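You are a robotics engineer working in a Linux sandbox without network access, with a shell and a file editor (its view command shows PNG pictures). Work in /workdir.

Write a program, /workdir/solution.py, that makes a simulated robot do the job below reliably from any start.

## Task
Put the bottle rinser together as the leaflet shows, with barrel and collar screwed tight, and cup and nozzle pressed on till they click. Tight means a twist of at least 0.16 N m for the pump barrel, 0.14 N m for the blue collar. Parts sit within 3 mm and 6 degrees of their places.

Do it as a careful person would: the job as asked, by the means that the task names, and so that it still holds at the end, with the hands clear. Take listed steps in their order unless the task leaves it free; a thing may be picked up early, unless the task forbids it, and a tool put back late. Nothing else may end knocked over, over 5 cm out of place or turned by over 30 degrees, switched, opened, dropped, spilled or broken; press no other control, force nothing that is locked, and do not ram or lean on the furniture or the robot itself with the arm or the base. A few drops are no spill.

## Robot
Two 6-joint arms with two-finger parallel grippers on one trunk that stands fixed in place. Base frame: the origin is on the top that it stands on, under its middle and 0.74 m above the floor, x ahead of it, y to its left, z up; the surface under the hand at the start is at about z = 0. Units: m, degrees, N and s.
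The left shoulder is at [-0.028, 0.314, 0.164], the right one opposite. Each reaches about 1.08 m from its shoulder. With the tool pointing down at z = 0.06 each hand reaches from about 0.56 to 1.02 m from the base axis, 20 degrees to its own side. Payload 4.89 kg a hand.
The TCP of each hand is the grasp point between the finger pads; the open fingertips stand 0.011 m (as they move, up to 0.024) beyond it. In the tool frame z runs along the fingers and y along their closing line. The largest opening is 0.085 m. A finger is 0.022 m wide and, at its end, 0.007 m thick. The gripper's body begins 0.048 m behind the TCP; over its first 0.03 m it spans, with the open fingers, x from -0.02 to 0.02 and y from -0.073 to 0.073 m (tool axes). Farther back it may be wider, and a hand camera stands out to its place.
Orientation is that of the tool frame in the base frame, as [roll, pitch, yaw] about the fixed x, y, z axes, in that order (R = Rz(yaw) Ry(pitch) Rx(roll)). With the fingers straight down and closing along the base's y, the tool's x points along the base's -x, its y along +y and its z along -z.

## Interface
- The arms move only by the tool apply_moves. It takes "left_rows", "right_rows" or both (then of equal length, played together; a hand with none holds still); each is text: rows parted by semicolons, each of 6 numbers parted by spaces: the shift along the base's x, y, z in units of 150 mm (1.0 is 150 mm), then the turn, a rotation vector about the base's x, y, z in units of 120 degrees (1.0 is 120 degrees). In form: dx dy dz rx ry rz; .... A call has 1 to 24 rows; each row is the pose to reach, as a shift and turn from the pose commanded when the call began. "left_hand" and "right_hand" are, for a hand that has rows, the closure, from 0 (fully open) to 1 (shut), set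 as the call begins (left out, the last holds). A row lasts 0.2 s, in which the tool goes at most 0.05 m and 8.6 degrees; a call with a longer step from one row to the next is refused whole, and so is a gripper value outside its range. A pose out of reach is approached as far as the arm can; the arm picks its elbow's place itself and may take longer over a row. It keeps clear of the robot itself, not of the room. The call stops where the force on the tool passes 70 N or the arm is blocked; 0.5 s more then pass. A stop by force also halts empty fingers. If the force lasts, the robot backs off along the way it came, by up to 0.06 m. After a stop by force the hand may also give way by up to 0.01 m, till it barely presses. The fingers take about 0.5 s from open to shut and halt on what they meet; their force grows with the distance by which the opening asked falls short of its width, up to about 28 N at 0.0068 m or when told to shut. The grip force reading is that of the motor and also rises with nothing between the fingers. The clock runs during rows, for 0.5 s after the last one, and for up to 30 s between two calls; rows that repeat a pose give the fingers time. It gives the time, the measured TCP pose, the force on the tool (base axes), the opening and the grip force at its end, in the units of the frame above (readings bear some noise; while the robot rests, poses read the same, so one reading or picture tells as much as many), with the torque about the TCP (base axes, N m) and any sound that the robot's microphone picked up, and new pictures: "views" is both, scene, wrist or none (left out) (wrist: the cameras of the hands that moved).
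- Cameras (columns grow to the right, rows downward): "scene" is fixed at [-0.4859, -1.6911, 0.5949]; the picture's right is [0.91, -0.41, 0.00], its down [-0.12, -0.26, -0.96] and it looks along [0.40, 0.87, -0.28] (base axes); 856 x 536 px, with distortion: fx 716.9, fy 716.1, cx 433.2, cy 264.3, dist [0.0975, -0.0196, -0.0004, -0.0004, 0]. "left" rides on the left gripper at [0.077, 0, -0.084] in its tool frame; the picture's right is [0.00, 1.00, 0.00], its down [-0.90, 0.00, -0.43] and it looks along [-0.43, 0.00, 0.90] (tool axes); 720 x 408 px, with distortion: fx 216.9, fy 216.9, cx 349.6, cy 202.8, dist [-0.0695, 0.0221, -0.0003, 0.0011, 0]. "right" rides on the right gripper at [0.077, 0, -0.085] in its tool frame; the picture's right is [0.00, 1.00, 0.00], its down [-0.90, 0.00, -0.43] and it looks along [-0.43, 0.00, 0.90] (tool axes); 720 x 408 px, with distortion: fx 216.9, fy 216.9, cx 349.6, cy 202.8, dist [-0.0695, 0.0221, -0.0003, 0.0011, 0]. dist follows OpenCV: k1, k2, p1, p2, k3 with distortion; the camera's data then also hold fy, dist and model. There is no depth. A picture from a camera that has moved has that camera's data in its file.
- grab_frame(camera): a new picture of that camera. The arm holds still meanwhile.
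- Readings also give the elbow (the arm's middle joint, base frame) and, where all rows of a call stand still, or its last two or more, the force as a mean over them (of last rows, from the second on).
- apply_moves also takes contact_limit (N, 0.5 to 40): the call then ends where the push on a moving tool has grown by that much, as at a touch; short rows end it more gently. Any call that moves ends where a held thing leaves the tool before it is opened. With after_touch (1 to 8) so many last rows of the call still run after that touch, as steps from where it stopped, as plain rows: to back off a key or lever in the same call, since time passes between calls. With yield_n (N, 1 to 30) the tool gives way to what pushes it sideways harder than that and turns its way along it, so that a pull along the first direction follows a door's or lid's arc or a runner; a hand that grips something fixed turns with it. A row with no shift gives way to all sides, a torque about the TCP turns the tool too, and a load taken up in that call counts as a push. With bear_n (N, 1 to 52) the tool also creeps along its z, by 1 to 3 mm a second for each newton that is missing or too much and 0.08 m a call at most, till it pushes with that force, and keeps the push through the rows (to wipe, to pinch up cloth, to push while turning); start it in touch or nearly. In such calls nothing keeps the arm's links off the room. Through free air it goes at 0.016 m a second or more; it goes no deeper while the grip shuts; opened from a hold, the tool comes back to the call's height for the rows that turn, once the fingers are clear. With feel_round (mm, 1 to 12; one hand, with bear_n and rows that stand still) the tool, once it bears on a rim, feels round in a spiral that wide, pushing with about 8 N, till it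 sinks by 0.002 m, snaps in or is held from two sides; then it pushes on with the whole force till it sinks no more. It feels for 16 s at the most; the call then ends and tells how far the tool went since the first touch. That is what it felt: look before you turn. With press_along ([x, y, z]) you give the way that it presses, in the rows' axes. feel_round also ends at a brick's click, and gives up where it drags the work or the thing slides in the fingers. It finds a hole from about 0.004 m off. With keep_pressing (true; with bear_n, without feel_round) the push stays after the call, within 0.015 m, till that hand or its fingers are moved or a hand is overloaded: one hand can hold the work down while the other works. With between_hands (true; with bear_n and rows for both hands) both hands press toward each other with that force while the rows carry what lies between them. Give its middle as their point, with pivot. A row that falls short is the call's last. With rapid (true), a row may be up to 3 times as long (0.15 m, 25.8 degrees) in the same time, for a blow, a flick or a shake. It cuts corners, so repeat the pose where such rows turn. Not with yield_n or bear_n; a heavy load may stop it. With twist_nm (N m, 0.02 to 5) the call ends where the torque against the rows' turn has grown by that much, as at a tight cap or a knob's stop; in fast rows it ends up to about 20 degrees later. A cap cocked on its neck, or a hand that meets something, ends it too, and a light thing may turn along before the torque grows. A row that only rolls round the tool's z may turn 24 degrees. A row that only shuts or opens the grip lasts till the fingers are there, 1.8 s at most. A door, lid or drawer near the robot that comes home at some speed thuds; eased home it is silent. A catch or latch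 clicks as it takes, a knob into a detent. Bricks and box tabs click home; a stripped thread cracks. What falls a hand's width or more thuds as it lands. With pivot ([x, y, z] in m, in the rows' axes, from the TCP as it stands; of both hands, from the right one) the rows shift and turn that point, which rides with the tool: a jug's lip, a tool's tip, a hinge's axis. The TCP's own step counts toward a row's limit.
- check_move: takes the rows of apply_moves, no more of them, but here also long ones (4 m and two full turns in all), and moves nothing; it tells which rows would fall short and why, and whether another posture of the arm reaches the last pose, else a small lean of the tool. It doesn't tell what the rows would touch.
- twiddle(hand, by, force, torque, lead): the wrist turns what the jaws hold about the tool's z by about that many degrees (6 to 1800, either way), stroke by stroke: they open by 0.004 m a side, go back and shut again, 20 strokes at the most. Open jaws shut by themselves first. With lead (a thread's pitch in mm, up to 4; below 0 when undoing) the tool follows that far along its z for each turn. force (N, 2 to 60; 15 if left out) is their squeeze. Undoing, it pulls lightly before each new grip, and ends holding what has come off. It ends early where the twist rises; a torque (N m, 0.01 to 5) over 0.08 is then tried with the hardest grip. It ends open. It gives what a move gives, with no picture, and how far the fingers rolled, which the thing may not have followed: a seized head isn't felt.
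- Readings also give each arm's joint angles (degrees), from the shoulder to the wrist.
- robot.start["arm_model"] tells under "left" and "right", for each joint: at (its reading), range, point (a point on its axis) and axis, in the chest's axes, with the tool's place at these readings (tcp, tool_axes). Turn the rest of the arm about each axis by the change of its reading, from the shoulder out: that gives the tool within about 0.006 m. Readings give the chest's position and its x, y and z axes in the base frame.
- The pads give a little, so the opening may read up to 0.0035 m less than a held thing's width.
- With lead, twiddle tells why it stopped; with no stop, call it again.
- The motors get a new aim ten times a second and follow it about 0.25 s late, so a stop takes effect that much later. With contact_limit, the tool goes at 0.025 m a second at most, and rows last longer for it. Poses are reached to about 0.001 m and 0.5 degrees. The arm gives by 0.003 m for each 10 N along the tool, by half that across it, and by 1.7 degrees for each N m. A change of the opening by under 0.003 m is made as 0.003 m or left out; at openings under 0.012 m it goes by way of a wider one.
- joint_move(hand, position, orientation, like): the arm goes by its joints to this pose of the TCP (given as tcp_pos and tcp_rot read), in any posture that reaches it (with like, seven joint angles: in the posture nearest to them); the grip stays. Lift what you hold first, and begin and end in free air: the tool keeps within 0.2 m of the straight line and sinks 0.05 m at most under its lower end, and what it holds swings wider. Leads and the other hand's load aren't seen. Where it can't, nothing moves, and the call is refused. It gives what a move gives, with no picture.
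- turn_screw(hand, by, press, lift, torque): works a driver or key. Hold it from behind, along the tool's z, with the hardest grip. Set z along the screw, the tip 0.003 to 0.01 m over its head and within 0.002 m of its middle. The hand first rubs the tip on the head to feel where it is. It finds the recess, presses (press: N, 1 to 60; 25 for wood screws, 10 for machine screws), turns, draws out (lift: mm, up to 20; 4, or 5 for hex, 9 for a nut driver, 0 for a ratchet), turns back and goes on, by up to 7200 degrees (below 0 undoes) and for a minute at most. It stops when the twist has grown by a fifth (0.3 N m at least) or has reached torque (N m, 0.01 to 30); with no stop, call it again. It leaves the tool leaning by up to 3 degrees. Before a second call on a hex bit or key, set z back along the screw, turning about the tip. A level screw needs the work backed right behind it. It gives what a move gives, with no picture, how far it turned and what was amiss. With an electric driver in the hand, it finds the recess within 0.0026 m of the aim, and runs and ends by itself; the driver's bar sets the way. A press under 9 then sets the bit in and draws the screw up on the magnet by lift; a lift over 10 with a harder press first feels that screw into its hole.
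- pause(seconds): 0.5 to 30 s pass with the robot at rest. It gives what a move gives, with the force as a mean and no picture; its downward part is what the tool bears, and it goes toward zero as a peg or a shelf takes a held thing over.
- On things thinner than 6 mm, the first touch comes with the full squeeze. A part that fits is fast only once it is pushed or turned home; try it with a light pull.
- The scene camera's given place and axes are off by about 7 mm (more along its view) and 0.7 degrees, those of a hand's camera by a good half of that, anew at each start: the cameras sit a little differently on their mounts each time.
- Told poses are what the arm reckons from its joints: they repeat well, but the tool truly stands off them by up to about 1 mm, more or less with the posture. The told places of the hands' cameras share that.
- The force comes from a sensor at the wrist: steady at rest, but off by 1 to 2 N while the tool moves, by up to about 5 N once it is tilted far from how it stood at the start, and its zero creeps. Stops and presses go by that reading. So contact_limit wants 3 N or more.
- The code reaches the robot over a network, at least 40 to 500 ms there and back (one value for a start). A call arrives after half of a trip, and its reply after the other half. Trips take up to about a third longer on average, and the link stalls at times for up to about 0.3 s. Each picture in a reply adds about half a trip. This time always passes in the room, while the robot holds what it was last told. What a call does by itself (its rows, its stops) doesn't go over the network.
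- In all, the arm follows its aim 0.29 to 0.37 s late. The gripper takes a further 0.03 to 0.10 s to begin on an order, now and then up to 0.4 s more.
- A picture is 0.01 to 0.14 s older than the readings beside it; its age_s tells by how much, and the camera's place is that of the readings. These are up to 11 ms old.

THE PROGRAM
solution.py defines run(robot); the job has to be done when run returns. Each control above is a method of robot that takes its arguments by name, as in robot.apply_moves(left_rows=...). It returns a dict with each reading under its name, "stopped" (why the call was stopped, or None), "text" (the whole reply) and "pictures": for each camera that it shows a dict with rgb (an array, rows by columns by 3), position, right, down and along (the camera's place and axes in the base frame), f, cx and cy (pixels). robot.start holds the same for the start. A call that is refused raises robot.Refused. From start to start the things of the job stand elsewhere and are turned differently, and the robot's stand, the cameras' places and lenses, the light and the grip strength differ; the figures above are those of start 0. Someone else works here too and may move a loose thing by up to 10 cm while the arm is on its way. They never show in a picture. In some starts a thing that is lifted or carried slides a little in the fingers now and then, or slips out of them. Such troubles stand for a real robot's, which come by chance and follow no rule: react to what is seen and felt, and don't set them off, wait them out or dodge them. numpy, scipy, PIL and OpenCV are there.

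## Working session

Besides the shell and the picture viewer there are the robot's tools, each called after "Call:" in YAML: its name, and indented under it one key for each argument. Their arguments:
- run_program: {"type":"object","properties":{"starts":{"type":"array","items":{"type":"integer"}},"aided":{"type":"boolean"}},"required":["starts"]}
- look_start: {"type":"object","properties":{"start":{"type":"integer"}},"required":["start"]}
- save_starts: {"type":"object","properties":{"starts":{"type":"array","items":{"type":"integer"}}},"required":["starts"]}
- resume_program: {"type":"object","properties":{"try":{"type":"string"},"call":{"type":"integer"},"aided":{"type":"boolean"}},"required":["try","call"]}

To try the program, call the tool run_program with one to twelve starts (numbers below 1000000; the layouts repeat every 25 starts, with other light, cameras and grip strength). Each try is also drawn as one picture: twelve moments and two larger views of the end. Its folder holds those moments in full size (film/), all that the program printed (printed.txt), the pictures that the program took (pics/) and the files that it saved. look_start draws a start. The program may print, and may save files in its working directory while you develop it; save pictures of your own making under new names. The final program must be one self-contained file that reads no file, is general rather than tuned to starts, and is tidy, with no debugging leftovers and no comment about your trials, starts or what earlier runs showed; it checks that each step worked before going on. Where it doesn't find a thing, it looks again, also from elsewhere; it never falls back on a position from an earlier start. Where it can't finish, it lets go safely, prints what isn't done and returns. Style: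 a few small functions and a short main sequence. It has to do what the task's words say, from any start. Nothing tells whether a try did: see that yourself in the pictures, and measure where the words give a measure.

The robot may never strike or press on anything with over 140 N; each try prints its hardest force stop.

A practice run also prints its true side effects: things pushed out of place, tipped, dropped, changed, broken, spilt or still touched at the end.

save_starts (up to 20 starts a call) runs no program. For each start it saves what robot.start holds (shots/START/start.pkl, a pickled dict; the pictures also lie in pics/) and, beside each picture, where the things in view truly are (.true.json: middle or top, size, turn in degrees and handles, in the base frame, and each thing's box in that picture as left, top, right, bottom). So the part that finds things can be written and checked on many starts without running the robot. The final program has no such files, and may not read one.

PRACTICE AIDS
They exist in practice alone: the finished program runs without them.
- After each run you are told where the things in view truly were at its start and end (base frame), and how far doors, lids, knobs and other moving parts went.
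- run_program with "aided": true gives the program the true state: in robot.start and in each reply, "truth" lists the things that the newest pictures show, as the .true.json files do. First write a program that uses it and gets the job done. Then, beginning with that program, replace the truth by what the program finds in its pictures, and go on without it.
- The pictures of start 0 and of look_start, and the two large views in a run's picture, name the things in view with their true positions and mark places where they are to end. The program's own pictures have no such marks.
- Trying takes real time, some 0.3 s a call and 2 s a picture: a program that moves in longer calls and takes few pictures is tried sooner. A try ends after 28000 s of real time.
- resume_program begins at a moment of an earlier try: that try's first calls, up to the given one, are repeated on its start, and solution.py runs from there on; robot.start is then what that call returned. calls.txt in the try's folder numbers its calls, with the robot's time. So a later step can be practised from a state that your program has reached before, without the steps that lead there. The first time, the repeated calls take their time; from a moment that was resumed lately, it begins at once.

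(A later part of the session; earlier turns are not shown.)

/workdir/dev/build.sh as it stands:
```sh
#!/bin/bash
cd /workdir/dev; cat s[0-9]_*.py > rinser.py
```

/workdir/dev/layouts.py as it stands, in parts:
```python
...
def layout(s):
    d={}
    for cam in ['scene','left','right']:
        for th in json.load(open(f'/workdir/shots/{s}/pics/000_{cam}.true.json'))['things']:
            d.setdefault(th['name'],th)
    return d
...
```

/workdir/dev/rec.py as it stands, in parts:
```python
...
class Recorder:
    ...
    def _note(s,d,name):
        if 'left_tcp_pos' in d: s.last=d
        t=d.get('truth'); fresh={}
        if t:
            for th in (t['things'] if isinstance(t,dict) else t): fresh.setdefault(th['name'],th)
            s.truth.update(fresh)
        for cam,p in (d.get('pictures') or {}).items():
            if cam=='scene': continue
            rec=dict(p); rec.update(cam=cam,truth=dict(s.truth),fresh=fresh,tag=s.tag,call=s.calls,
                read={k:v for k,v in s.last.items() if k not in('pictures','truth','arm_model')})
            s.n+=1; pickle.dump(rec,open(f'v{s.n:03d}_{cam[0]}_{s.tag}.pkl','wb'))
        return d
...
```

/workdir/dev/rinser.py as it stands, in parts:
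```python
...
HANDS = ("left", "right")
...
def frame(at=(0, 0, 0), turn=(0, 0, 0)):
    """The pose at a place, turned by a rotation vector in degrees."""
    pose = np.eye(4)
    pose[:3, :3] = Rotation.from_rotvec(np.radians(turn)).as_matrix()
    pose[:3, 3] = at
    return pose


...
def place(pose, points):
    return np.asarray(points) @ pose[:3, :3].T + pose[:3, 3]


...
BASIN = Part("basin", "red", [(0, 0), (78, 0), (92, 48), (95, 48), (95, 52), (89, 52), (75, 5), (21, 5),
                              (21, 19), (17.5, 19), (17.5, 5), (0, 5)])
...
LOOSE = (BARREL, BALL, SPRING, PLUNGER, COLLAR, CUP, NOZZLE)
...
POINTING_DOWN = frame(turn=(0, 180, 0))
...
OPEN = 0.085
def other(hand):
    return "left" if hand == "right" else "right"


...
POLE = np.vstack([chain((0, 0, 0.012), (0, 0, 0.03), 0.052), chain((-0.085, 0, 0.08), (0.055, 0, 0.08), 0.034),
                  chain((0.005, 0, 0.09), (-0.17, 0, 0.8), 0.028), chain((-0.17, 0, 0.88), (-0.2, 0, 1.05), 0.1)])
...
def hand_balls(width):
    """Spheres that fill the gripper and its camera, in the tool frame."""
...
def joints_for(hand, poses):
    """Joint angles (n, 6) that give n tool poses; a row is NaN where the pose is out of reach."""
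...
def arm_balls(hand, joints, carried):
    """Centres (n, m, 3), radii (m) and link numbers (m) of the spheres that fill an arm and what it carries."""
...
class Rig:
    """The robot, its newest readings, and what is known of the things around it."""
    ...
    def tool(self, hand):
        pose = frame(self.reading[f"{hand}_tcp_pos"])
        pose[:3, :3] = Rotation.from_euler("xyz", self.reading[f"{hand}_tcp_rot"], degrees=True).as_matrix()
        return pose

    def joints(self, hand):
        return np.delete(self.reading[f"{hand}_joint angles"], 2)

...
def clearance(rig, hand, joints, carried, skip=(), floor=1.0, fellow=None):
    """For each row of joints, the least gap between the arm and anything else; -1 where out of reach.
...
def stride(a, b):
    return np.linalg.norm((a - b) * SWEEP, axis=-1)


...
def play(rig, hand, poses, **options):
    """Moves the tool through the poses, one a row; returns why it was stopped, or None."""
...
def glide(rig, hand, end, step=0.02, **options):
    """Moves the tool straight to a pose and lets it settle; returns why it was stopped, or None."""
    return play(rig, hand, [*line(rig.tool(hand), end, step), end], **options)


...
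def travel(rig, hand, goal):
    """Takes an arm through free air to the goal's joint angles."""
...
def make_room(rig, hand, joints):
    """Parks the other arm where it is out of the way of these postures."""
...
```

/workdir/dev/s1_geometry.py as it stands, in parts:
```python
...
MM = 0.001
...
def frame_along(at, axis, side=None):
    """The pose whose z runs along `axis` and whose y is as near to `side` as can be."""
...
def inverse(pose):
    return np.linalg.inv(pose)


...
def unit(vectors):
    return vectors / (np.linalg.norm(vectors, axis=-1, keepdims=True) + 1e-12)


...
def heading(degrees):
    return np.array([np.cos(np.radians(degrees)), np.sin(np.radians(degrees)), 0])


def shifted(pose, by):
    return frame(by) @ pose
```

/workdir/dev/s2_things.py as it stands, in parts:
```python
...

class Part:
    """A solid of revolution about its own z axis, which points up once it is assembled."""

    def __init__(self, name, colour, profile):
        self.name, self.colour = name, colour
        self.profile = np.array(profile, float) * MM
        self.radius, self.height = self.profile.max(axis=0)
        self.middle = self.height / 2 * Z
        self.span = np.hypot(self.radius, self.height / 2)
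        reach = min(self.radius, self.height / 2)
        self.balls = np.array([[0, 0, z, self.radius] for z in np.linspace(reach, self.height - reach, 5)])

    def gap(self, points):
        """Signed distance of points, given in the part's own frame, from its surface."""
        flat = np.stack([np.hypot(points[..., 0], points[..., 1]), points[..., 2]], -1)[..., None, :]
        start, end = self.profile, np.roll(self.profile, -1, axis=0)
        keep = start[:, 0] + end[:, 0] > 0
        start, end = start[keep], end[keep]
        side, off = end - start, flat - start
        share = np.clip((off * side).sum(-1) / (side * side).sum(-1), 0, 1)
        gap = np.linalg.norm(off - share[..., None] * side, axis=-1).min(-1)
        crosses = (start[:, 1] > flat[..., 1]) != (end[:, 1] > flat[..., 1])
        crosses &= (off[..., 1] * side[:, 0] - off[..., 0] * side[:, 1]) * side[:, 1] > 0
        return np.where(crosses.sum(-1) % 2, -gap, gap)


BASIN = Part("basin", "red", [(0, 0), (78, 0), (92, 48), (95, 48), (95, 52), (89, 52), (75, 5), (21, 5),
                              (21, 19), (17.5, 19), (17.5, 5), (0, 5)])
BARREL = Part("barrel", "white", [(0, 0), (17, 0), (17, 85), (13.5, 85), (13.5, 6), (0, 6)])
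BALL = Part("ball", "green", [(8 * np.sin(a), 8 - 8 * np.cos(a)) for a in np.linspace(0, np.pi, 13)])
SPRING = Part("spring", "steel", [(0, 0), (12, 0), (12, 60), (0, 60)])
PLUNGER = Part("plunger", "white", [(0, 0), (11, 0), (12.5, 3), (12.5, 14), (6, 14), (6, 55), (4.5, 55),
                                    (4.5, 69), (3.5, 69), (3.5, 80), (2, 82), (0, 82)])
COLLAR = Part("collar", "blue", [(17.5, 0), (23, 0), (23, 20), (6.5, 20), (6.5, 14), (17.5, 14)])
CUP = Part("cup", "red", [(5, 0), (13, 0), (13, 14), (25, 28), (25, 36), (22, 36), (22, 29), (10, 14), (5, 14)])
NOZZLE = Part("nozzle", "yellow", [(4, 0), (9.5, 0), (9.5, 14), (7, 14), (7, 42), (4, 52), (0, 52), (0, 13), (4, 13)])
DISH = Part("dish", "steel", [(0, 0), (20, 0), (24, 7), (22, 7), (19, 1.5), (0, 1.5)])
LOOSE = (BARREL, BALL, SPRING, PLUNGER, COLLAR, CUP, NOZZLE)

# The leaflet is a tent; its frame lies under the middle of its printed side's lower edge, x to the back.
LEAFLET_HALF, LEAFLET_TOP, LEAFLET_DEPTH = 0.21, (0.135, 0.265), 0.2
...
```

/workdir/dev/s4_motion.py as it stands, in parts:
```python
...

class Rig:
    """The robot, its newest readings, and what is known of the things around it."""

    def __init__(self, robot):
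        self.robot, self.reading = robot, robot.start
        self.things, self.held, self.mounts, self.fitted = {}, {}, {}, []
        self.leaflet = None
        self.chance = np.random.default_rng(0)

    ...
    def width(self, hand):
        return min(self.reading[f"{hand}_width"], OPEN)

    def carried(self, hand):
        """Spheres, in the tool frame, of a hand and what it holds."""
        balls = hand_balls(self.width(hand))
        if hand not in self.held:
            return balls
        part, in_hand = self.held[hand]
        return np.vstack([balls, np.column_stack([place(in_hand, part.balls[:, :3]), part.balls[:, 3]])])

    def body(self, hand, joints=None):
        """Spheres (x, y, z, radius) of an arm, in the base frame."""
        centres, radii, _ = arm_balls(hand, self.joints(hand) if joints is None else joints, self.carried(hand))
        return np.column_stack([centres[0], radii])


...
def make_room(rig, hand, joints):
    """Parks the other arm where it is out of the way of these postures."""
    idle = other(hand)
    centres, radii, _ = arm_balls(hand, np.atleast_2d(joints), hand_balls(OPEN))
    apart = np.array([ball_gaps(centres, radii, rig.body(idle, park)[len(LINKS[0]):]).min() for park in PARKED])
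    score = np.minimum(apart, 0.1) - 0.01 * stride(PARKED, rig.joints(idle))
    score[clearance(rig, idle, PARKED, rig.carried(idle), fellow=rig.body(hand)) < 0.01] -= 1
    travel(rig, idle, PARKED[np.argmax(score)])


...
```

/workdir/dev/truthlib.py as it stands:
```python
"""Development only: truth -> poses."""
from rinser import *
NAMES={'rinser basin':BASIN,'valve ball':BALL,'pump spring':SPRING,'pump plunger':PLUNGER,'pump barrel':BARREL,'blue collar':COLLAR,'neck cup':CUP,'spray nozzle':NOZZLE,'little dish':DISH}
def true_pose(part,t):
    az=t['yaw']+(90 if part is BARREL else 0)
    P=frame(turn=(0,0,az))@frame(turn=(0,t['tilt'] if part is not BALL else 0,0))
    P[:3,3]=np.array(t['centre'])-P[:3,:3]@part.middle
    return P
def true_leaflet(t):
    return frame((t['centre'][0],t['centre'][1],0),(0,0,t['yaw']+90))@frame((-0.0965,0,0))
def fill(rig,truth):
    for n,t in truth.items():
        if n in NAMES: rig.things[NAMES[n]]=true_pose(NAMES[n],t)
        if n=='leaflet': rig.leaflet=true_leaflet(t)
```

```bash
cd /workdir
python3 - <<'E'
p='/workdir/dev/rec.py'; s=open(p).read()
s=s.replace("for th in (t['things'] if isinstance(t,dict) else t): fresh.setdefault(th['name'],th)",
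"for th in (t['things'] if isinstance(t,dict) else t):\n                if th['name']!='leaflet' or abs(th['centre'][1])<.62: fresh.setdefault(th['name'],th)")
s+='''
import contextlib, traceback
def logged(work,robot):
    with open('log.txt','w',buffering=1) as f, contextlib.redirect_stdout(f):
        try: work(Recorder(robot))
        except Exception: traceback.print_exc(file=f); bad=True
        else: bad=False
    if bad: print('CRASH (see log)')
'''
open(p,'w').write(s)
E
cat > dev/fake.py <<'E'
"""Development only: a kinematic stand-in for the robot."""
import pickle, numpy as np, rinser as M, layouts
from scipy.spatial.transform import Rotation as Rot
class Fake:
    class Refused(Exception): pass
    def __init__(s,start):
        s.start=pickle.load(open(f'/workdir/shots/{start%25}/start.pkl','rb')); s.state={k:v for k,v in s.start.items() if k not in('pictures',)}
        s.things={k:v for k,v in layouts.layout(start%25).items()}; s.start['pictures']={}; s.rows=0; s.calls=0
    def apply_moves(s,**kw):
        s.calls+=1; d=dict(s.state,stopped=None,text='')
        for h in M.HANDS:
            if h+'_rows' not in kw: continue
            rows=np.array([[float(v) for v in r.split()] for r in kw[h+'_rows'].split(';')]); assert len(rows)<=24
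            p0=np.array(d[h+'_tcp_pos']); R0=Rot.from_euler('xyz',d[h+'_tcp_rot'],degrees=True); p,R=p0,R0; q=np.delete(d[h+'_joint angles'],2)
            for r in rows:
                p1=p0+r[:3]*.15; R1=Rot.from_rotvec(r[3:]*120,degrees=True)*R0; w=(R.inv()*R1).as_rotvec(degrees=True)
                roll=np.linalg.norm(w[:2])<.5 and np.linalg.norm(p1-p)<.002
                if np.linalg.norm(p1-p)>.05 or np.linalg.norm(w)>(24 if roll else 8.6): raise s.Refused(f'step {np.linalg.norm(p1-p)} {np.linalg.norm(w)}')
                p,R=p1,R1; T=M.frame(p); T[:3,:3]=R.as_matrix(); q1=M.joints_for(h,T)[0]
                if np.isnan(q1).any(): print('fake: row out of reach'); q1=q
                if np.abs(q1-q).max()>26: print('fake: joint jump',np.round(q1-q))
                q=q1
            d[h+'_tcp_pos']=p.tolist(); d[h+'_tcp_rot']=R.as_euler('xyz',degrees=True).tolist(); d[h+'_joint angles']=np.insert(q,2,0).tolist()
            if h+'_hand' in kw: d[h+'_width']=.085*(1-kw[h+'_hand'])
        d['t']=round(d['t']+.2*len(rows)+.7,1); s.state=d; return d
    def grab_frame(s,camera): return dict(stopped=None,text='',pictures={},truth=list(s.things.values()))
E
cat > solution.py <<'E'
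import sys
sys.path.insert(0,'/workdir/dev')
from rinser import *
from rec import logged
from truthlib import *
VIEWS=[(0.4,-0.22,0),(0.3,-0.05,-90),(0.33,-0.25,-155),(0.4,-0.45,-120)]
def run(robot): logged(work,robot)
def work(robot):
    rig=Rig(robot)
    for h in HANDS:
        T=rig.tool(h); T[2,3]=0.38; glide(rig,h,T,0.04)
    def look(h,q,tag):
        try:
            make_room(rig,h,q); travel(rig,h,q); play(rig,h,[rig.tool(h)])
        except Trouble as e: print('TROUBLE',e); return
        robot.tag=tag; robot.grab_frame(camera=h)
    for h in HANDS:
        for k,(x,y,a) in enumerate(VIEWS): look(h,joints_for('right',frame((x,y,.38),(0,0,a))@POINTING_DOWN)[0],f'survey{k}')
    fill(rig,robot.truth); print(list(robot.truth))
    if rig.leaflet is None: return
    h='right' if rig.things[BASIN][1,3]<0 and rig.things[BASIN][0,3]>.25 else 'left' if rig.things[BASIN][0,3]>.25 or rig.things[BASIN][1,3]<0 else 'right'
    def options(h,p,z):
        T=np.array([frame((p[0],p[1],z),(0,0,a))@POINTING_DOWN for a in range(0,360,15)]); q=joints_for(h,T)
        c=clearance(rig,h,q,hand_balls(OPEN)); q=q[c>.02]; return q[np.argsort(q[:,5])]
    for n,z in enumerate((.3,.16)):
        q=options(h,rig.things[BASIN][:3,3],z); print(h,z,len(q))
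        if len(q):
            q=q[np.abs(q[:,5]-q[len(q)//2,5])<125]
            for k in (0,len(q)//2,-1)[::1-2*n]: look(h,q[k],'calib')
    for part in LOOSE:
        if part not in rig.things: continue
        p=place(rig.things[part],part.middle); q=options(h,p,max(.11,2*p[2]+.06))
        if len(q): look(h,q[np.argmin(stride(q,rig.joints(h))*rig.chance.uniform(1,1.5,len(q)))],part.name)
    print('done',rig.reading['t'])
E
mkdir -p /tmp/dry; cd /tmp/dry; cat > /tmp/dry.py <<'E'
import sys,runpy,time; sys.path.insert(0,'/workdir/dev')
from fake import Fake
for s in map(int,sys.argv[1:]):
    t=time.time(); runpy.run_path('/workdir/solution.py')['run'](Fake(s)); print(s,round(time.time()-t,1),[l[:100] for l in open('log.txt').read().split('\n') if not l.startswith('[')][-8:])
E
python3 /tmp/dry.py $(seq 0 24)
```

```text
0 0.5 ['left 0.3 23', 'left 0.16 23', 'done 95.4', '']
1 0.5 ['right 0.3 23', 'right 0.16 23', 'done 101.4', '']
2 0.4 ['left 0.3 23', 'left 0.16 23', 'done 99.1', '']
3 10.6 ['left 0.3 23', 'left 0.16 23', 'done 103.3', '']
4 0.5 ['left 0.3 23', 'left 0.16 23', 'done 100.1', '']
5 0.5 ['right 0.3 23', 'right 0.16 23', 'done 98.9', '']
6 0.5 ['left 0.3 23', 'left 0.16 23', 'done 104.8', '']
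7 0.5 ['left 0.3 23', 'left 0.16 23', 'done 95.5', '']
8 0.2 ['']
9 0.4 ['left 0.3 23', 'left 0.16 23', 'done 94.8', '']
10 0.5 ['left 0.3 23', 'left 0.16 23', 'done 102.3', '']
11 0.4 ['right 0.3 22', 'right 0.16 22', 'done 92.9', '']
12 0.5 ['left 0.3 23', 'left 0.16 23', 'done 97.7', '']
13 0.4 ['left 0.3 23', 'left 0.16 23', 'done 96.3', '']
14 0.5 ['right 0.3 23', 'right 0.16 23', 'done 100.8', '']
15 0.4 ['right 0.3 23', 'right 0.16 23', 'done 92.7', '']
16 0.4 ['right 0.3 23', 'right 0.16 23', 'done 92.9', '']
17 0.5 ['right 0.3 23', 'right 0.16 23', 'done 94.8', '']
18 0.4 ['right 0.3 23', 'right 0.16 23', 'done 89.5', '']
19 0.4 ['left 0.3 23', 'left 0.16 23', 'done 98.6', '']
20 0.8 ['right 0.3 23', 'right 0.16 23', 'done 101.0', '']
21 41.3 ['left 0.3 23', 'left 0.16 23', 'TROUBLE the right arm finds no free way', 'done 108.7', '']
22 0.5 ['right 0.3 23', 'right 0.16 23', 'done 109.5', '']
23 0.4 ['right 0.3 23', 'right 0.16 23', 'done 105.3', '']
24 0.4 ['right 0.3 23', 'right 0.16 23', 'done 94.5', '']
```

Call:
run_program:
  starts: [25,27,28,29,30,31,32,34,35,36,43,48]
  aided: true

```text
start 25: the program ran to its end; ended at 103 s after 65 calls; force stops 0; side effects: none; picture: runs/013_start25/film.png
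truly, at the start (base frame, m): rinser basin middle [0.049, -0.182, 0.026], turned -106.0 degrees; pump spring middle [0.275, -0.22, 0.03], turned -16.0 degrees; pump plunger middle [0.096, 0.022, 0.041], turned 71.0 degrees; pump barrel middle [0.173, 0.241, 0.017], turned 110.0 degrees; blue collar middle [0.26, -0.553, 0.01], turned -150.0 degrees; neck cup middle [0.221, -0.348, 0.018], turned 131.0 degrees; spray nozzle middle [-0.054, -0.462, 0.008], turned 70.0 degrees; leaflet middle [0.432, -0.289, 0.133], turned -93.0 degrees
truly, at the end (base frame, m): rinser basin middle [0.049, -0.182, 0.026], turned -106.0 degrees; pump spring middle [0.275, -0.22, 0.03], turned -16.0 degrees; pump plunger middle [0.096, 0.022, 0.041], turned 71.0 degrees; pump barrel middle [0.173, 0.241, 0.017], turned 110.0 degrees; blue collar middle [0.26, -0.553, 0.01], turned -150.0 degrees; neck cup middle [0.221, -0.348, 0.018], turned 131.0 degrees; spray nozzle middle [-0.054, -0.462, 0.008], turned 70.0 degrees; leaflet middle [0.432, -0.289, 0.133], turned -93.0 degrees

start 27: the program ran to its end; ended at 121 s after 81 calls; force stops 0; side effects: none; picture: runs/013_start27/film.png
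truly, at the start (base frame, m): rinser basin middle [0.196, -0.024, 0.026], turned -87.0 degrees; valve ball middle [0.252, 0.214, 0.008], turned 27.0 degrees; pump spring middle [0.423, 0.318, 0.03], turned 69.0 degrees; pump plunger middle [0.238, 0.145, 0.041], turned 115.0 degrees; pump barrel middle [0.14, 0.147, 0.017], turned 3.0 degrees; blue collar middle [0.346, -0.164, 0.01], turned 8.0 degrees; neck cup middle [0.266, -0.176, 0.018], turned 56.0 degrees; spray nozzle middle [0.37, 0.033, 0.008], turned -52.0 degrees; leaflet middle [0.538, -0.194, 0.133], turned -94.0 degrees
truly, at the end (base frame, m): rinser basin middle [0.196, -0.024, 0.026], turned -87.0 degrees; valve ball middle [0.252, 0.214, 0.008], turned 27.0 degrees; pump plunger middle [0.238, 0.145, 0.041], turned 115.0 degrees; pump barrel middle [0.14, 0.147, 0.017], turned 3.0 degrees; blue collar middle [0.346, -0.164, 0.01], turned 8.0 degrees; neck cup middle [0.266, -0.176, 0.018], turned 56.0 degrees; spray nozzle middle [0.37, 0.033, 0.008], turned -52.0 degrees; leaflet middle [0.538, -0.194, 0.133], turned -94.0 degrees; little dish middle [0.21, 0.32, 0.004], turned -90.0 degrees

start 28: the program ran to its end; ended at 147 s after 73 calls; force stops 0; side effects: none; picture: runs/013_start28/film.png
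truly, at the start (base frame, m): rinser basin middle [0.243, -0.167, 0.026], turned -88.0 degrees; pump spring middle [0.209, 0.275, 0.03], turned -14.0 degrees; pump plunger middle [0.44, -0.067, 0.041], turned 48.0 degrees; pump barrel middle [0.281, 0.056, 0.017], turned -86.0 degrees; blue collar middle [0.24, -0.471, 0.01], turned 67.0 degrees; neck cup middle [0.354, -0.423, 0.018], turned 75.0 degrees; spray nozzle middle [0.245, -0.381, 0.008], turned 124.0 degrees; leaflet middle [0.549, -0.341, 0.133], turned -93.0 degrees
truly, at the end (base frame, m): rinser basin middle [0.243, -0.167, 0.026], turned -88.0 degrees; pump spring middle [0.209, 0.275, 0.03], turned -14.0 degrees; pump plunger middle [0.44, -0.067, 0.041], turned 48.0 degrees; pump barrel middle [0.281, 0.056, 0.017], turned -86.0 degrees; blue collar middle [0.24, -0.471, 0.01], turned 67.0 degrees; neck cup middle [0.354, -0.423, 0.018], turned 75.0 degrees; spray nozzle middle [0.245, -0.381, 0.008], turned 124.0 degrees; leaflet middle [0.549, -0.341, 0.133], turned -93.0 degrees

start 29: the program ran to its end; ended at 127 s after 70 calls; force stops 0; side effects: none; picture: runs/013_start29/film.png
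truly, at the start (base frame, m): rinser basin middle [0.219, -0.138, 0.026], turned -107.0 degrees; valve ball middle [0.386, -0.018, 0.008], turned 60.0 degrees; pump spring middle [0.592, -0.029, 0.03], turned -21.0 degrees; pump plunger middle [0.276, 0.055, 0.041], turned 13.0 degrees; pump barrel middle [0.557, 0.135, 0.017], turned 144.0 degrees; blue collar middle [0.28, -0.458, 0.01], turned -15.0 degrees; neck cup middle [0.377, -0.303, 0.018], turned -175.0 degrees; spray nozzle middle [0.466, -0.362, 0.008], turned 110.0 degrees; leaflet middle [0.64, -0.369, 0.133], turned -98.0 degrees; little dish middle [0.31, 0.12, 0.004], turned -90.0 degrees
truly, at the end (base frame, m): rinser basin middle [0.219, -0.138, 0.026], turned -107.0 degrees; valve ball middle [0.386, -0.018, 0.008], turned 60.0 degrees; pump spring middle [0.592, -0.029, 0.03], turned -21.0 degrees; pump plunger middle [0.276, 0.055, 0.041], turned 13.0 degrees; pump barrel middle [0.557, 0.135, 0.017], turned 144.0 degrees; blue collar middle [0.28, -0.458, 0.01], turned -15.0 degrees; neck cup middle [0.377, -0.303, 0.018], turned -175.0 degrees; spray nozzle middle [0.466, -0.362, 0.008], turned 110.0 degrees; leaflet middle [0.64, -0.369, 0.133], turned -98.0 degrees

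start 30: the program ran to its end; ended at 121 s after 80 calls; force stops 0; side effects: none; picture: runs/013_start30/film.png
truly, at the start (base frame, m): rinser basin middle [0.24, 0.047, 0.026], turned 38.0 degrees; valve ball middle [0.467, 0.23, 0.008], turned -7.0 degrees; pump spring middle [0.409, 0.324, 0.03], turned -160.0 degrees; pump plunger middle [0.537, 0.217, 0.041], turned 78.0 degrees; pump barrel middle [0.395, 0.388, 0.017], turned -49.0 degrees; blue collar middle [0.451, -0.051, 0.01], turned 85.0 degrees; neck cup middle [0.311, -0.141, 0.018], turned -165.0 degrees; spray nozzle middle [0.473, 0.057, 0.008], turned -86.0 degrees; leaflet middle [0.652, -0.096, 0.133], turned -96.0 degrees; little dish middle [0.31, 0.32, 0.004], turned -90.0 degrees
truly, at the end (base frame, m): rinser basin middle [0.24, 0.047, 0.026], turned 38.0 degrees; valve ball middle [0.467, 0.23, 0.008], turned -7.0 degrees; pump spring middle [0.409, 0.324, 0.03], turned -160.0 degrees; pump plunger middle [0.537, 0.217, 0.041], turned 78.0 degrees; pump barrel middle [0.395, 0.388, 0.017], turned -49.0 degrees; blue collar middle [0.451, -0.051, 0.01], turned 85.0 degrees; neck cup middle [0.311, -0.141, 0.018], turned -165.0 degrees; spray nozzle middle [0.473, 0.057, 0.008], turned -86.0 degrees; leaflet middle [0.652, -0.096, 0.133], turned -96.0 degrees; little dish middle [0.31, 0.32, 0.004], turned -90.0 degrees

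start 31: the program ran to its end; ended at 122 s after 81 calls; force stops 0; side effects: none; picture: runs/013_start31/film.png
truly, at the start (base frame, m): rinser basin middle [0.574, 0.033, 0.026], turned 75.0 degrees; valve ball middle [0.428, 0.028, 0.008], turned 33.0 degrees; pump spring middle [0.188, 0.251, 0.03], turned 159.0 degrees; pump plunger middle [0.34, 0.311, 0.041], turned 117.0 degrees; pump barrel middle [0.142, 0.155, 0.017], turned 51.0 degrees; neck cup middle [0.377, -0.205, 0.018], turned -138.0 degrees; spray nozzle middle [0.271, -0.381, 0.008], turned -155.0 degrees; leaflet middle [0.595, -0.358, 0.133], turned -86.0 degrees
truly, at the end (base frame, m): rinser basin middle [0.574, 0.033, 0.026], turned 75.0 degrees; pump spring middle [0.188, 0.251, 0.03], turned 159.0 degrees; pump plunger middle [0.34, 0.311, 0.041], turned 117.0 degrees; pump barrel middle [0.142, 0.155, 0.017], turned 51.0 degrees; blue collar middle [0.128, -0.167, 0.01], turned 63.0 degrees; neck cup middle [0.377, -0.205, 0.018], turned -138.0 degrees; spray nozzle middle [0.271, -0.381, 0.008], turned -155.0 degrees; leaflet middle [0.595, -0.358, 0.133], turned -86.0 degrees

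start 32: the program ran to its end; ended at 115 s after 76 calls; force stops 0; side effects: none; picture: runs/013_start32/film.png
truly, at the start (base frame, m): rinser basin middle [0.328, 0.14, 0.026], turned 176.0 degrees; valve ball middle [0.378, 0.294, 0.008], turned 128.0 degrees; pump spring middle [0.504, 0.28, 0.03], turned -85.0 degrees; pump plunger middle [0.219, 0.501, 0.041], turned -2.0 degrees; pump barrel middle [0.436, 0.432, 0.017], turned -46.0 degrees; blue collar middle [0.45, -0.063, 0.01], turned 82.0 degrees; neck cup middle [0.396, -0.247, 0.018], turned 158.0 degrees; spray nozzle middle [0.184, -0.12, 0.008], turned -84.0 degrees; leaflet middle [0.652, -0.079, 0.133], turned -92.0 degrees; little dish middle [0.31, 0.42, 0.004], turned -90.0 degrees
truly, at the end (base frame, m): rinser basin middle [0.328, 0.14, 0.026], turned 176.0 degrees; pump spring middle [0.504, 0.28, 0.03], turned -85.0 degrees; blue collar middle [0.45, -0.063, 0.01], turned 82.0 degrees; neck cup middle [0.396, -0.247, 0.018], turned 158.0 degrees; spray nozzle middle [0.184, -0.12, 0.008], turned -84.0 degrees

start 34: the program ran to its end; ended at 100 s after 70 calls; force stops 0; side effects: none; picture: runs/013_start34/film.png
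truly, at the start (base frame, m): rinser basin middle [0.219, -0.2, 0.026], turned 0.0 degrees; valve ball middle [0.505, -0.043, 0.008], turned -163.0 degrees; pump spring middle [0.344, -0.044, 0.03], turned 66.0 degrees; pump plunger middle [0.311, 0.008, 0.041], turned -130.0 degrees; pump barrel middle [0.455, 0.019, 0.017], turned 101.0 degrees; blue collar middle [0.353, -0.515, 0.01], turned -20.0 degrees; neck cup middle [0.361, -0.402, 0.018], turned -32.0 degrees; spray nozzle middle [0.356, -0.172, 0.008], turned -120.0 degrees; leaflet middle [0.658, -0.231, 0.133], turned -94.0 degrees; little dish middle [0.31, 0.12, 0.004], turned -90.0 degrees
truly, at the end (base frame, m): rinser basin middle [0.219, -0.2, 0.026], turned 0.0 degrees; valve ball middle [0.505, -0.043, 0.008], turned -163.0 degrees; pump spring middle [0.344, -0.044, 0.03], turned 66.0 degrees; pump plunger middle [0.311, 0.008, 0.041], turned -130.0 degrees; pump barrel middle [0.455, 0.019, 0.017], turned 101.0 degrees; blue collar middle [0.353, -0.515, 0.01], turned -20.0 degrees; neck cup middle [0.361, -0.402, 0.018], turned -32.0 degrees; spray nozzle middle [0.356, -0.172, 0.008], turned -120.0 degrees; leaflet middle [0.658, -0.231, 0.133], turned -94.0 degrees; little dish middle [0.31, 0.12, 0.004], turned -90.0 degrees

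start 35: the program ran to its end; ended at 129 s after 75 calls; force stops 0; side effects: none; picture: runs/013_start35/film.png
truly, at the start (base frame, m): rinser basin middle [0.268, 0.133, 0.026], turned -27.0 degrees; valve ball middle [0.485, 0.274, 0.008], turned -108.0 degrees; pump spring middle [0.547, 0.328, 0.03], turned 113.0 degrees; pump plunger middle [0.315, 0.485, 0.041], turned 146.0 degrees; pump barrel middle [0.376, 0.337, 0.017], turned 109.0 degrees; blue collar middle [0.161, -0.044, 0.01], turned 67.0 degrees; neck cup middle [0.296, -0.199, 0.018], turned 56.0 degrees; spray nozzle middle [0.231, -0.088, 0.008], turned -100.0 degrees; leaflet middle [0.598, -0.093, 0.133], turned -93.0 degrees; little dish middle [0.26, 0.37, 0.004], turned -90.0 degrees
truly, at the end (base frame, m): rinser basin middle [0.268, 0.133, 0.026], turned -27.0 degrees; valve ball middle [0.485, 0.274, 0.008], turned -108.0 degrees; pump spring middle [0.547, 0.328, 0.03], turned 113.0 degrees; pump barrel middle [0.376, 0.337, 0.017], turned 109.0 degrees; blue collar middle [0.161, -0.044, 0.01], turned 67.0 degrees; neck cup middle [0.296, -0.199, 0.018], turned 56.0 degrees; spray nozzle middle [0.231, -0.088, 0.008], turned -100.0 degrees; leaflet middle [0.598, -0.093, 0.133], turned -93.0 degrees

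start 36: the program ran to its end; ended at 142 s after 75 calls; force stops 0; side effects: none; picture: runs/013_start36/film.png
truly, at the start (base frame, m): rinser basin middle [0.332, -0.159, 0.026], turned 178.0 degrees; valve ball middle [0.136, -0.133, 0.008], turned 138.0 degrees; pump spring middle [0.271, -0.014, 0.03], turned -54.0 degrees; pump plunger middle [0.236, 0.095, 0.041], turned 93.0 degrees; pump barrel middle [0.518, 0.042, 0.017], turned -146.0 degrees; blue collar middle [0.395, -0.312, 0.01], turned 147.0 degrees; neck cup middle [0.384, -0.506, 0.018], turned -101.0 degrees; spray nozzle middle [0.152, -0.335, 0.008], turned -55.0 degrees; leaflet middle [0.631, -0.434, 0.133], turned -100.0 degrees; little dish middle [0.31, 0.12, 0.004], turned -90.0 degrees
truly, at the end (base frame, m): rinser basin middle [0.332, -0.159, 0.026], turned 178.0 degrees; valve ball middle [0.136, -0.133, 0.008], turned 138.0 degrees; pump plunger middle [0.236, 0.095, 0.041], turned 93.0 degrees; pump barrel middle [0.518, 0.042, 0.017], turned -146.0 degrees; blue collar middle [0.395, -0.312, 0.01], turned 147.0 degrees; neck cup middle [0.384, -0.506, 0.018], turned -101.0 degrees; spray nozzle middle [0.152, -0.335, 0.008], turned -55.0 degrees; leaflet middle [0.631, -0.434, 0.133], turned -100.0 degrees

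start 43: the program ran to its end; ended at 116 s after 70 calls; force stops 0; side effects: none; picture: runs/013_start43/film.png
truly, at the start (base frame, m): rinser basin middle [0.306, -0.159, 0.026], turned -106.0 degrees; valve ball middle [0.251, 0.012, 0.008], turned -26.0 degrees; pump spring middle [0.596, 0.109, 0.03], turned -179.0 degrees; pump plunger middle [0.399, 0.017, 0.041], turned -23.0 degrees; pump barrel middle [0.543, -0.146, 0.017], turned 70.0 degrees; blue collar middle [0.313, -0.445, 0.01], turned 60.0 degrees; neck cup middle [0.187, -0.391, 0.018], turned 90.0 degrees; spray nozzle middle [0.425, -0.32, 0.008], turned -102.0 degrees; leaflet middle [0.65, -0.411, 0.133], turned -94.0 degrees; little dish middle [0.31, 0.12, 0.004], turned -90.0 degrees
truly, at the end (base frame, m): rinser basin middle [0.306, -0.159, 0.026], turned -106.0 degrees; pump plunger middle [0.399, 0.017, 0.041], turned -23.0 degrees; pump barrel middle [0.543, -0.146, 0.017], turned 70.0 degrees; blue collar middle [0.313, -0.445, 0.01], turned 60.0 degrees; neck cup middle [0.187, -0.391, 0.018], turned 90.0 degrees; spray nozzle middle [0.425, -0.32, 0.008], turned -102.0 degrees; leaflet middle [0.65, -0.411, 0.133], turned -94.0 degrees

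start 48: the program ran to its end; ended at 133 s after 82 calls; force stops 0; side effects: none; picture: runs/013_start48/film.png
truly, at the start (base frame, m): rinser basin middle [0.237, 0.01, 0.026], turned -173.0 degrees; valve ball middle [0.152, 0.208, 0.008], turned -157.0 degrees; pump spring middle [0.103, 0.105, 0.03], turned 1.0 degrees; pump plunger middle [0.358, 0.324, 0.041], turned 175.0 degrees; pump barrel middle [0.0, 0.276, 0.017], turned -179.0 degrees; blue collar middle [0.215, -0.294, 0.01], turned -18.0 degrees; neck cup middle [0.087, -0.153, 0.018], turned -157.0 degrees; spray nozzle middle [-0.023, -0.257, 0.008], turned -174.0 degrees; leaflet middle [0.509, -0.202, 0.133], turned -96.0 degrees
truly, at the end (base frame, m): rinser basin middle [0.237, 0.01, 0.026], turned -173.0 degrees; valve ball middle [0.152, 0.208, 0.008], turned -157.0 degrees; pump spring middle [0.103, 0.105, 0.03], turned 1.0 degrees; pump plunger middle [0.358, 0.324, 0.041], turned 175.0 degrees; pump barrel middle [0.0, 0.276, 0.017], turned -179.0 degrees; blue collar middle [0.215, -0.294, 0.01], turned -18.0 degrees; neck cup middle [0.087, -0.153, 0.018], turned -157.0 degrees; spray nozzle middle [-0.023, -0.257, 0.008], turned -174.0 degrees; leaflet middle [0.509, -0.202, 0.133], turned -96.0 degrees; little dish middle [0.16, 0.27, 0.004], turned -90.0 degrees
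```

```bash
cd /workdir; rm -rf runs/012*; grep -h -E "TROUBLE|heard|stop|done" runs/013*/log.txt | cut -c1-250
```

```text
done 102.7
done 120.9
done 146.4
done 126.0
done 120.6
done 121.7
done 115.0
done 100.4
done 127.9
done 141.3
done 115.5
done 132.9
```

```bash
cd /workdir/dev
python3 - <<'E'
p='/workdir/dev/s2_things.py'; s=open(p).read()
a=s.index("class Part:"); b=s.index("BASIN = ")
s=s[:a]+'''class Part:
    """A solid of revolution about its own z axis, which points up once it is assembled.

    `profile` runs anticlockwise through (radius, height) in mm; `tilts` are the leans at which it can rest;
    `waist` is the (radius, height) at which it is gripped.
    """

    def __init__(self, name, colour, profile, tilts=(0,), waist=(0, 0)):
        self.name, self.colour, self.tilts = name, colour, tilts
        self.profile, self.waist = np.array(profile) * MM, np.array(waist) * MM
        self.radius, self.height = self.profile.max(axis=0)
        self.middle, self.span = self.height / 2 * Z, np.hypot(self.radius, self.height / 2)
        reach = min(self.radius, self.height / 2)
        self.balls = np.array([[0, 0, z, self.radius] for z in np.linspace(reach, self.height - reach, 5)])
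        sides = np.roll(self.profile, -1, axis=0) - self.profile
        off_axis = 2 * self.profile[:, 0] + sides[:, 0] > 0
        self.corners, self.sides = self.profile[off_axis], sides[off_axis]
        self.normals = unit(self.sides[:, ::-1] * (1, -1))

    def resting(self, at, tilt=0, bearing=0):
        """Its pose with its middle over a point of the table and its top leaning toward a bearing."""
        pose = frame(turn=bearing * Z) @ frame(turn=tilt * Y)
        pose[:2, 3] = at[:2] - place(pose, self.middle)[:2]
        pose[2, 3] = (self.profile @ (abs(pose[2, 0]), -pose[2, 2])).max()
        return pose

    def from_sides(self, points):
        """Where points (..., 1 or sides, 3) lie from each side's corner, and how far they are from that side."""
        off = np.stack([np.hypot(points[..., 0], points[..., 1]), points[..., 2]], -1) - self.corners
        share = np.clip((off * self.sides).sum(-1) / (self.sides ** 2).sum(-1), 0, 1)
        return off, np.linalg.norm(off - share[..., None] * self.sides, axis=-1)

    def gap(self, points):
        """Signed distance of points, given in its own frame, from its surface."""
        off, gaps = self.from_sides(points[..., None, :])
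        crosses = (off[..., 1] < 0) != (off[..., 1] < self.sides[:, 1])
        crosses &= (off * self.normals).sum(-1) * self.sides[:, 1] < 0
        return np.where(crosses.sum(-1) % 2, -1, 1) * gaps.min(-1)

    def hit(self, eye, rays):
        """How far each ray from the eye goes till it meets the surface; inf where it misses."""
        rise, flare = self.sides[:, 1], self.sides[:, 0]
        level, slope = self.corners[:, 0] * rise + (eye[2] - self.corners[:, 1]) * flare, rays[:, 2:] * flare
        a = rise ** 2 * (rays[:, :2] ** 2).sum(1, keepdims=True) - slope ** 2 + 1e-18
        b = rise ** 2 * (rays[:, :2] @ eye[:2])[:, None] - level * slope
        c = rise ** 2 * (eye[:2] @ eye[:2]) - level ** 2
        root = np.sqrt(np.maximum(b * b - a * c, 0))
        lengths = np.stack([(-b - root) / a, (-b + root) / a])
        _, gaps = self.from_sides(eye + lengths[..., None] * rays[:, None])
        return np.where((gaps < 1e-5) & (lengths > 0), lengths, np.inf).min(axis=(0, 2))

    def edges(self, eye):
        """Points, with their tangents, of the outlines and sharp rims that are seen from the eye."""
        points, tangents = [], []
        toward, aside = np.arctan2(eye[1], eye[0]), np.hypot(eye[0], eye[1])
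        for k, ((radius, z), side, normal) in enumerate(zip(self.corners, self.sides, self.normals)):
            angles = np.linspace(0, 360, int(np.clip(radius / 0.0005, 10, 72)), endpoint=False)
            ring = heading(angles)
            both = self.normals[[k - 1, k]]
            facing = np.outer(ring @ eye - radius, both[:, 0]) + (eye[2] - z) * both[:, 1] > 0
            keep = (facing.any(1) if both[0] @ both[1] < 0.5 else facing[:, 0] != facing[:, 1]) & (radius > 0)
            points.append(radius * ring[keep] + z * Z)
            tangents.append(heading(angles[keep] + 90))
            grazing = radius * normal[0] - (eye[2] - z) * normal[1]
            if abs(grazing) < abs(normal[0] * aside):
                count = int(np.linalg.norm(side) / 0.003) + 1
                along = (radius, z) + np.outer((np.arange(count) + 0.5) / count, side)
                for out in heading(np.degrees(toward + np.arccos(grazing / normal[0] / aside) * np.array([1, -1]))):
                    points.append(along @ (out, Z))
                    tangents.append(np.tile(unit(side @ (out, Z)), (count, 1)))
        points, tangents = np.vstack(points), np.vstack(tangents)
        seen = self.hit(eye, unit(points - eye)) > np.linalg.norm(points - eye, axis=1) - 1.5 * MM
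        return points[seen], tangents[seen]


'''+s[b:]
open(p,'w').write(s)
p='/workdir/dev/s1_geometry.py'; s=open(p).read()
s=s.replace("return np.array([np.cos(np.radians(degrees)), np.sin(np.radians(degrees)), 0])","""angles = np.radians(degrees)
    return np.stack([np.cos(angles), np.sin(angles), 0 * angles], axis=-1)""")
open(p,'w').write(s)
p='/workdir/dev/s4_motion.py'; s=open(p).read()
s=s.replace("""        self.things, self.held, self.mounts, self.fitted = {}, {}, {}, []
""","""        self.things, self.held, self.fitted = {}, {}, []
        self.told_mounts = {hand: inverse(self.tool(hand)) @ camera_pose(robot.start["pictures"][hand]) for hand in HANDS}
        self.mounts = dict(self.told_mounts)
""")
s=s.replace("class Rig:",'''def camera_pose(shot):
    return frame_along(shot["position"], shot["along"], shot["down"])


class Rig:''')
open(p,'w').write(s)
p='/workdir/dev/fake.py'; s=open(p).read()
s=s.replace("s.start['pictures']={}; ","")
open(p,'w').write(s)
E
cat > s5_pictures.py <<'E'


# ---------------------------------------------------------------- pictures, and fitting shapes to them

class Picture:
    """One picture of a hand camera, with where the robot stood."""

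    def __init__(self, rig, hand, shot):
        self.rig, self.hand = rig, hand
        self.tool = camera_pose(shot) @ inverse(rig.told_mounts[hand])
        self.lens = np.array([[shot["f"], 0, shot["cx"]], [0, shot["fy"], shot["cy"]], [0, 0, 1]])
        self.warp = np.array(shot["dist"], float)
        self.rgb = cv2.GaussianBlur(shot["rgb"].astype(np.float32), (0, 0), 0.6)
        self.size = np.array(self.rgb.shape[1::-1])
        self.robot = np.vstack([POLE, rig.body(other(hand)), rig.body(hand, empty=True)])

    @property
    def camera(self):
        return self.tool @ self.rig.mounts[self.hand]

    def pixels(self, points):
        """Where points, given in the camera's frame, appear."""
        flat = np.clip(points[..., :2] / np.maximum(points[..., 2:], 1e-3), -3, 3)
        k1, k2, p1, p2, k3 = self.warp
        square = (flat ** 2).sum(-1, keepdims=True)
        flat = flat * (1 + square * (k1 + square * (k2 + square * k3)) + 2 * (flat @ (p2, p1))[..., None]) + square * (p2, p1)
        return flat * np.diag(self.lens)[:2] + self.lens[:2, 2]

    def project(self, points):
        return self.pixels(place(inverse(self.camera), points))

    def rays(self, pixels):
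        flat = cv2.undistortPoints(np.array(pixels, float).reshape(-1, 1, 2), self.lens, self.warp)[:, 0]
        return unit(np.column_stack([flat, np.ones(len(flat))])) @ self.camera[:3, :3].T

    def on_level(self, pixels, z):
        """Where the rays through these pixels reach the height z."""
        eye, rays = self.camera[:3, 3], self.rays(pixels)
        return eye + rays * (z - eye[2]) / np.minimum(rays[:, 2:], -1e-3)

    def shows(self, points, but=None):
        """Which points lie within the picture, and not behind the robot, the leaflet or a thing."""
        eye, pixels = self.camera[:3, 3], self.project(points)
        rays, lengths = unit(points - eye), np.linalg.norm(points - eye, axis=1)
        seen = ((pixels > 2) & (pixels < self.size - 3)).all(axis=1)
        off, radii = self.robot[:, :3] - eye, self.robot[:, 3]
        apart = (off ** 2).sum(1)
        along = rays @ off.T
        seen &= ~((apart - along ** 2 < radii ** 2) & (along > radii) & (along < lengths[:, None])).any(axis=1)
        for thing, pose in self.rig.things.items():
            if thing is not but and seen.any():
                seen[seen] = reach_of(thing, pose, eye, rays[seen]) > lengths[seen] - 2 * MM
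        return seen


def reach_of(thing, pose, eye, rays):
    """How far rays go till they meet a thing at this pose."""
    eye, rays = place(inverse(pose), eye), rays @ pose[:3, :3]
    near = np.linalg.norm(np.cross(thing.middle - eye, rays), axis=1) < thing.span
    lengths = np.full(len(rays), np.inf)
    lengths[near] = thing.hit(eye, rays[near])
    return lengths


def sample(image, pixels):
    maps = np.ascontiguousarray(pixels, np.float32).reshape(len(pixels), -1, 2)
    values = cv2.remap(image, maps, None, cv2.INTER_LINEAR, borderMode=cv2.BORDER_REPLICATE)
    return values.reshape(*pixels.shape[:-1], -1)


def nearest_edges(image, pixels, normals, reach):
    """For each pixel, how far along its normal the most telling edge lies, and how strong that is (0 to 1)."""
    steps = np.arange(-reach - 1.5, reach + 1.6, 0.5)
    strips = sample(image, pixels[:, None] + steps[:, None] * normals[:, None])
    change = np.linalg.norm(strips[:, 2:] - strips[:, :-2], axis=-1)
    before, peak, after, steps = change[:, :-2], change[:, 1:-1], change[:, 2:], steps[2:-2]
    merit = np.sqrt(peak) * (peak >= np.maximum(before, after)) * np.exp(-(steps / reach) ** 2)
    best = np.arange(len(pixels)), merit.argmax(axis=1)
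    offsets = steps[best[1]] + 0.25 * (after - before)[best] / ((2 * peak - before - after)[best] + 1e-6)
    return np.clip(offsets, -reach, reach), np.clip(peak[best] / 12 - 0.25, 0, 1) * (merit[best] > 0)


def fit(thing, pictures, model, spread, reaches=(5, 4, 3, 2, 1.5, 1.5)):
    """The values, near zero by about `spread`, for which a thing's edges fall on those of the pictures.

    `model(values, picture)` gives the thing's pose in that camera's frame. Also returns the share of
    the edges that found a match.
    """
    spread = np.array(spread, float)
    values, matched = np.zeros(len(spread)), np.zeros(1)
    for reach in reaches:
        slopes, offsets, strengths = [np.zeros((0, len(spread)))], [], []
        for picture in pictures:
            pose = model(values * spread, picture)
            points, tangents = thing.edges(inverse(pose)[:3, 3])
            seen = picture.shows(place(picture.camera @ pose, points), but=thing)
            if seen.sum() < 5:
                continue
            points, tangents = points[seen], tangents[seen]
            pixels = picture.pixels(place(pose, points))
            normals = unit(picture.pixels(place(pose, points + 1e-4 * tangents)) - pixels)[:, ::-1] * (1, -1)
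            offset, strength = nearest_edges(picture.edge_image(thing), pixels, normals, reach)
            nudged = [picture.pixels(place(model((values + nudge) * spread, picture), points))
                      for nudge in 0.01 * np.eye(len(spread))]
            slopes.append(((np.array(nudged) - pixels) * normals).sum(-1).T / 0.01)
            offsets += list(offset)
            strengths += list(strength)
        if not offsets:
            break
        slopes, offsets, step = np.vstack(slopes), np.array(offsets), np.zeros(len(spread))
        for _ in range(4):
            weights = np.array(strengths) / (1 + (3 * (offsets - slopes @ step) / reach) ** 2)
            step = np.linalg.solve(slopes.T @ (weights[:, None] * slopes) + np.eye(len(spread)),
                                   slopes.T @ (weights * offsets) - values)
        values += step
        matched = np.array(strengths) * (np.abs(offsets - slopes @ step) < 0.8)
    return values * spread, matched.mean()
E
python3 - <<'E'
p='/workdir/dev/s4_motion.py'; s=open(p).read()
s=s.replace('''    def body(self, hand, joints=None):
        """Spheres (x, y, z, radius) of an arm, in the base frame."""
        centres, radii, _ = arm_balls(hand, self.joints(hand) if joints is None else joints, self.carried(hand))
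''','''    def body(self, hand, joints=None):
        """Spheres (x, y, z, radius) of an arm, in the base frame."""
        joints = self.joints(hand) if joints is None else joints
        centres, radii, _ = arm_balls(hand, joints, hand_balls(self.width(hand)))
''')
open(p,'w').write(s)
p='/workdir/dev/s5_pictures.py'; s=open(p).read()
s=s.replace("rig.body(hand, empty=True)","rig.body(hand)")
s=s.replace('''    def pixels(self, points):''','''    def edge_image(self, thing):
        return self.rgb

    def pixels(self, points):''')
open(p,'w').write(s)
E
cat > data.py <<'E'
"""Development only: load recorded pictures."""
import glob,pickle,os,rinser as M,numpy as np,cv2
from truthlib import *
class _R: pass
def load(run,pattern='v*.pkl'):
    run=run if run.startswith('/') else '/workdir/runs/'+run
    s=int(run.split('start')[-1])
    first=sorted(glob.glob(run+'/v00[12]_*_.pkl'))
    r=_R()
    if first:
        recs=[pickle.load(open(f,'rb')) for f in first]
        r.start=dict(recs[0]['read'],pictures={x['cam']:x for x in recs})
    else: r.start=pickle.load(open(f'/workdir/shots/{s}/start.pkl','rb'))
    rig=M.Rig(r); pics=[]
    for f in sorted(glob.glob(run+'/'+pattern)):
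        rec=pickle.load(open(f,'rb'))
        if rec.get('cam') not in M.HANDS: continue
        rig.reading=rec['read']; p=M.Picture(rig,rec['cam'],rec); p.tag=rec.get('tag',os.path.basename(f)[5:-4]); p.truth=rec['truth']; p.fresh=rec.get('fresh'); p.file=f; p.raw=rec['rgb']; p.read=rec['read']; pics.append(p)
    return rig,pics
def overlay(p,thing,pose,scale=5,half=40,col=(0,255,255),img=None):
    c=p.project(place(pose,thing.middle)); x0,y0=int(c[0])-half,int(c[1])-half
    src=p.raw[:,:,::-1] if img is None else img
    A=np.array([[scale,0,-x0*scale],[0,scale,-y0*scale]],float)
    im=cv2.warpAffine(np.ascontiguousarray(src),A,(2*half*scale,)*2,flags=cv2.INTER_CUBIC)
    pts,_=thing.edges(place(inverse(pose),p.camera[:3,3])); w=place(pose,pts); w=w[p.shows(w,but=thing)]
    for u,v in (p.project(w)-(x0,y0))*scale: cv2.circle(im,(int(round(u)),int(round(v))),1,col,-1)
    return im
def tile(ims,cols,out):
    ims=[cv2.resize(i,ims[0].shape[1::-1],interpolation=cv2.INTER_AREA) for i in ims]
    while len(ims)%cols: ims.append(ims[0]*0)
    cv2.imwrite(out,np.vstack([np.hstack(ims[i:i+cols]) for i in range(0,len(ims),cols)]))
E
./build.sh; cat > /tmp/t1.py <<'E'
import sys,time; sys.path.insert(0,'/workdir/dev')
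from data import *
rig,pics=load('013_start30'); cal=[p for p in pics if p.tag=='calib']; h=cal[0].hand
B=true_pose(BASIN,cal[0].truth['rinser basin'])
def model(v,p): return inverse(p.camera@frame(v[:3],v[3:6]))@shifted(B,(*v[6:],0))
t=time.time(); v,q=fit(BASIN,cal,model,[.004]*3+[.4]*3+[.003]*2,(8,6,4,3,2,1.5,1.5)); print(time.time()-t,v[:3]*1e3,v[3:6],v[6:]*1e3,q)
rig.mounts[h]=rig.mounts[h]@frame(v[:3],v[3:6]); B=shifted(B,(*v[6:],0))
ims=[overlay(cal[0],BASIN,B,5,75),overlay(cal[4],BASIN,B,3,125)]
tile(ims,2,'/tmp/a.png')
E
python3 /tmp/t1.py
```

```text
0.14423561096191406 [-1.11308482  5.36750899 -2.97167473] [0.57455003 0.23057888 0.13552141] [0.0604859  0.97747948] 0.6339761
```

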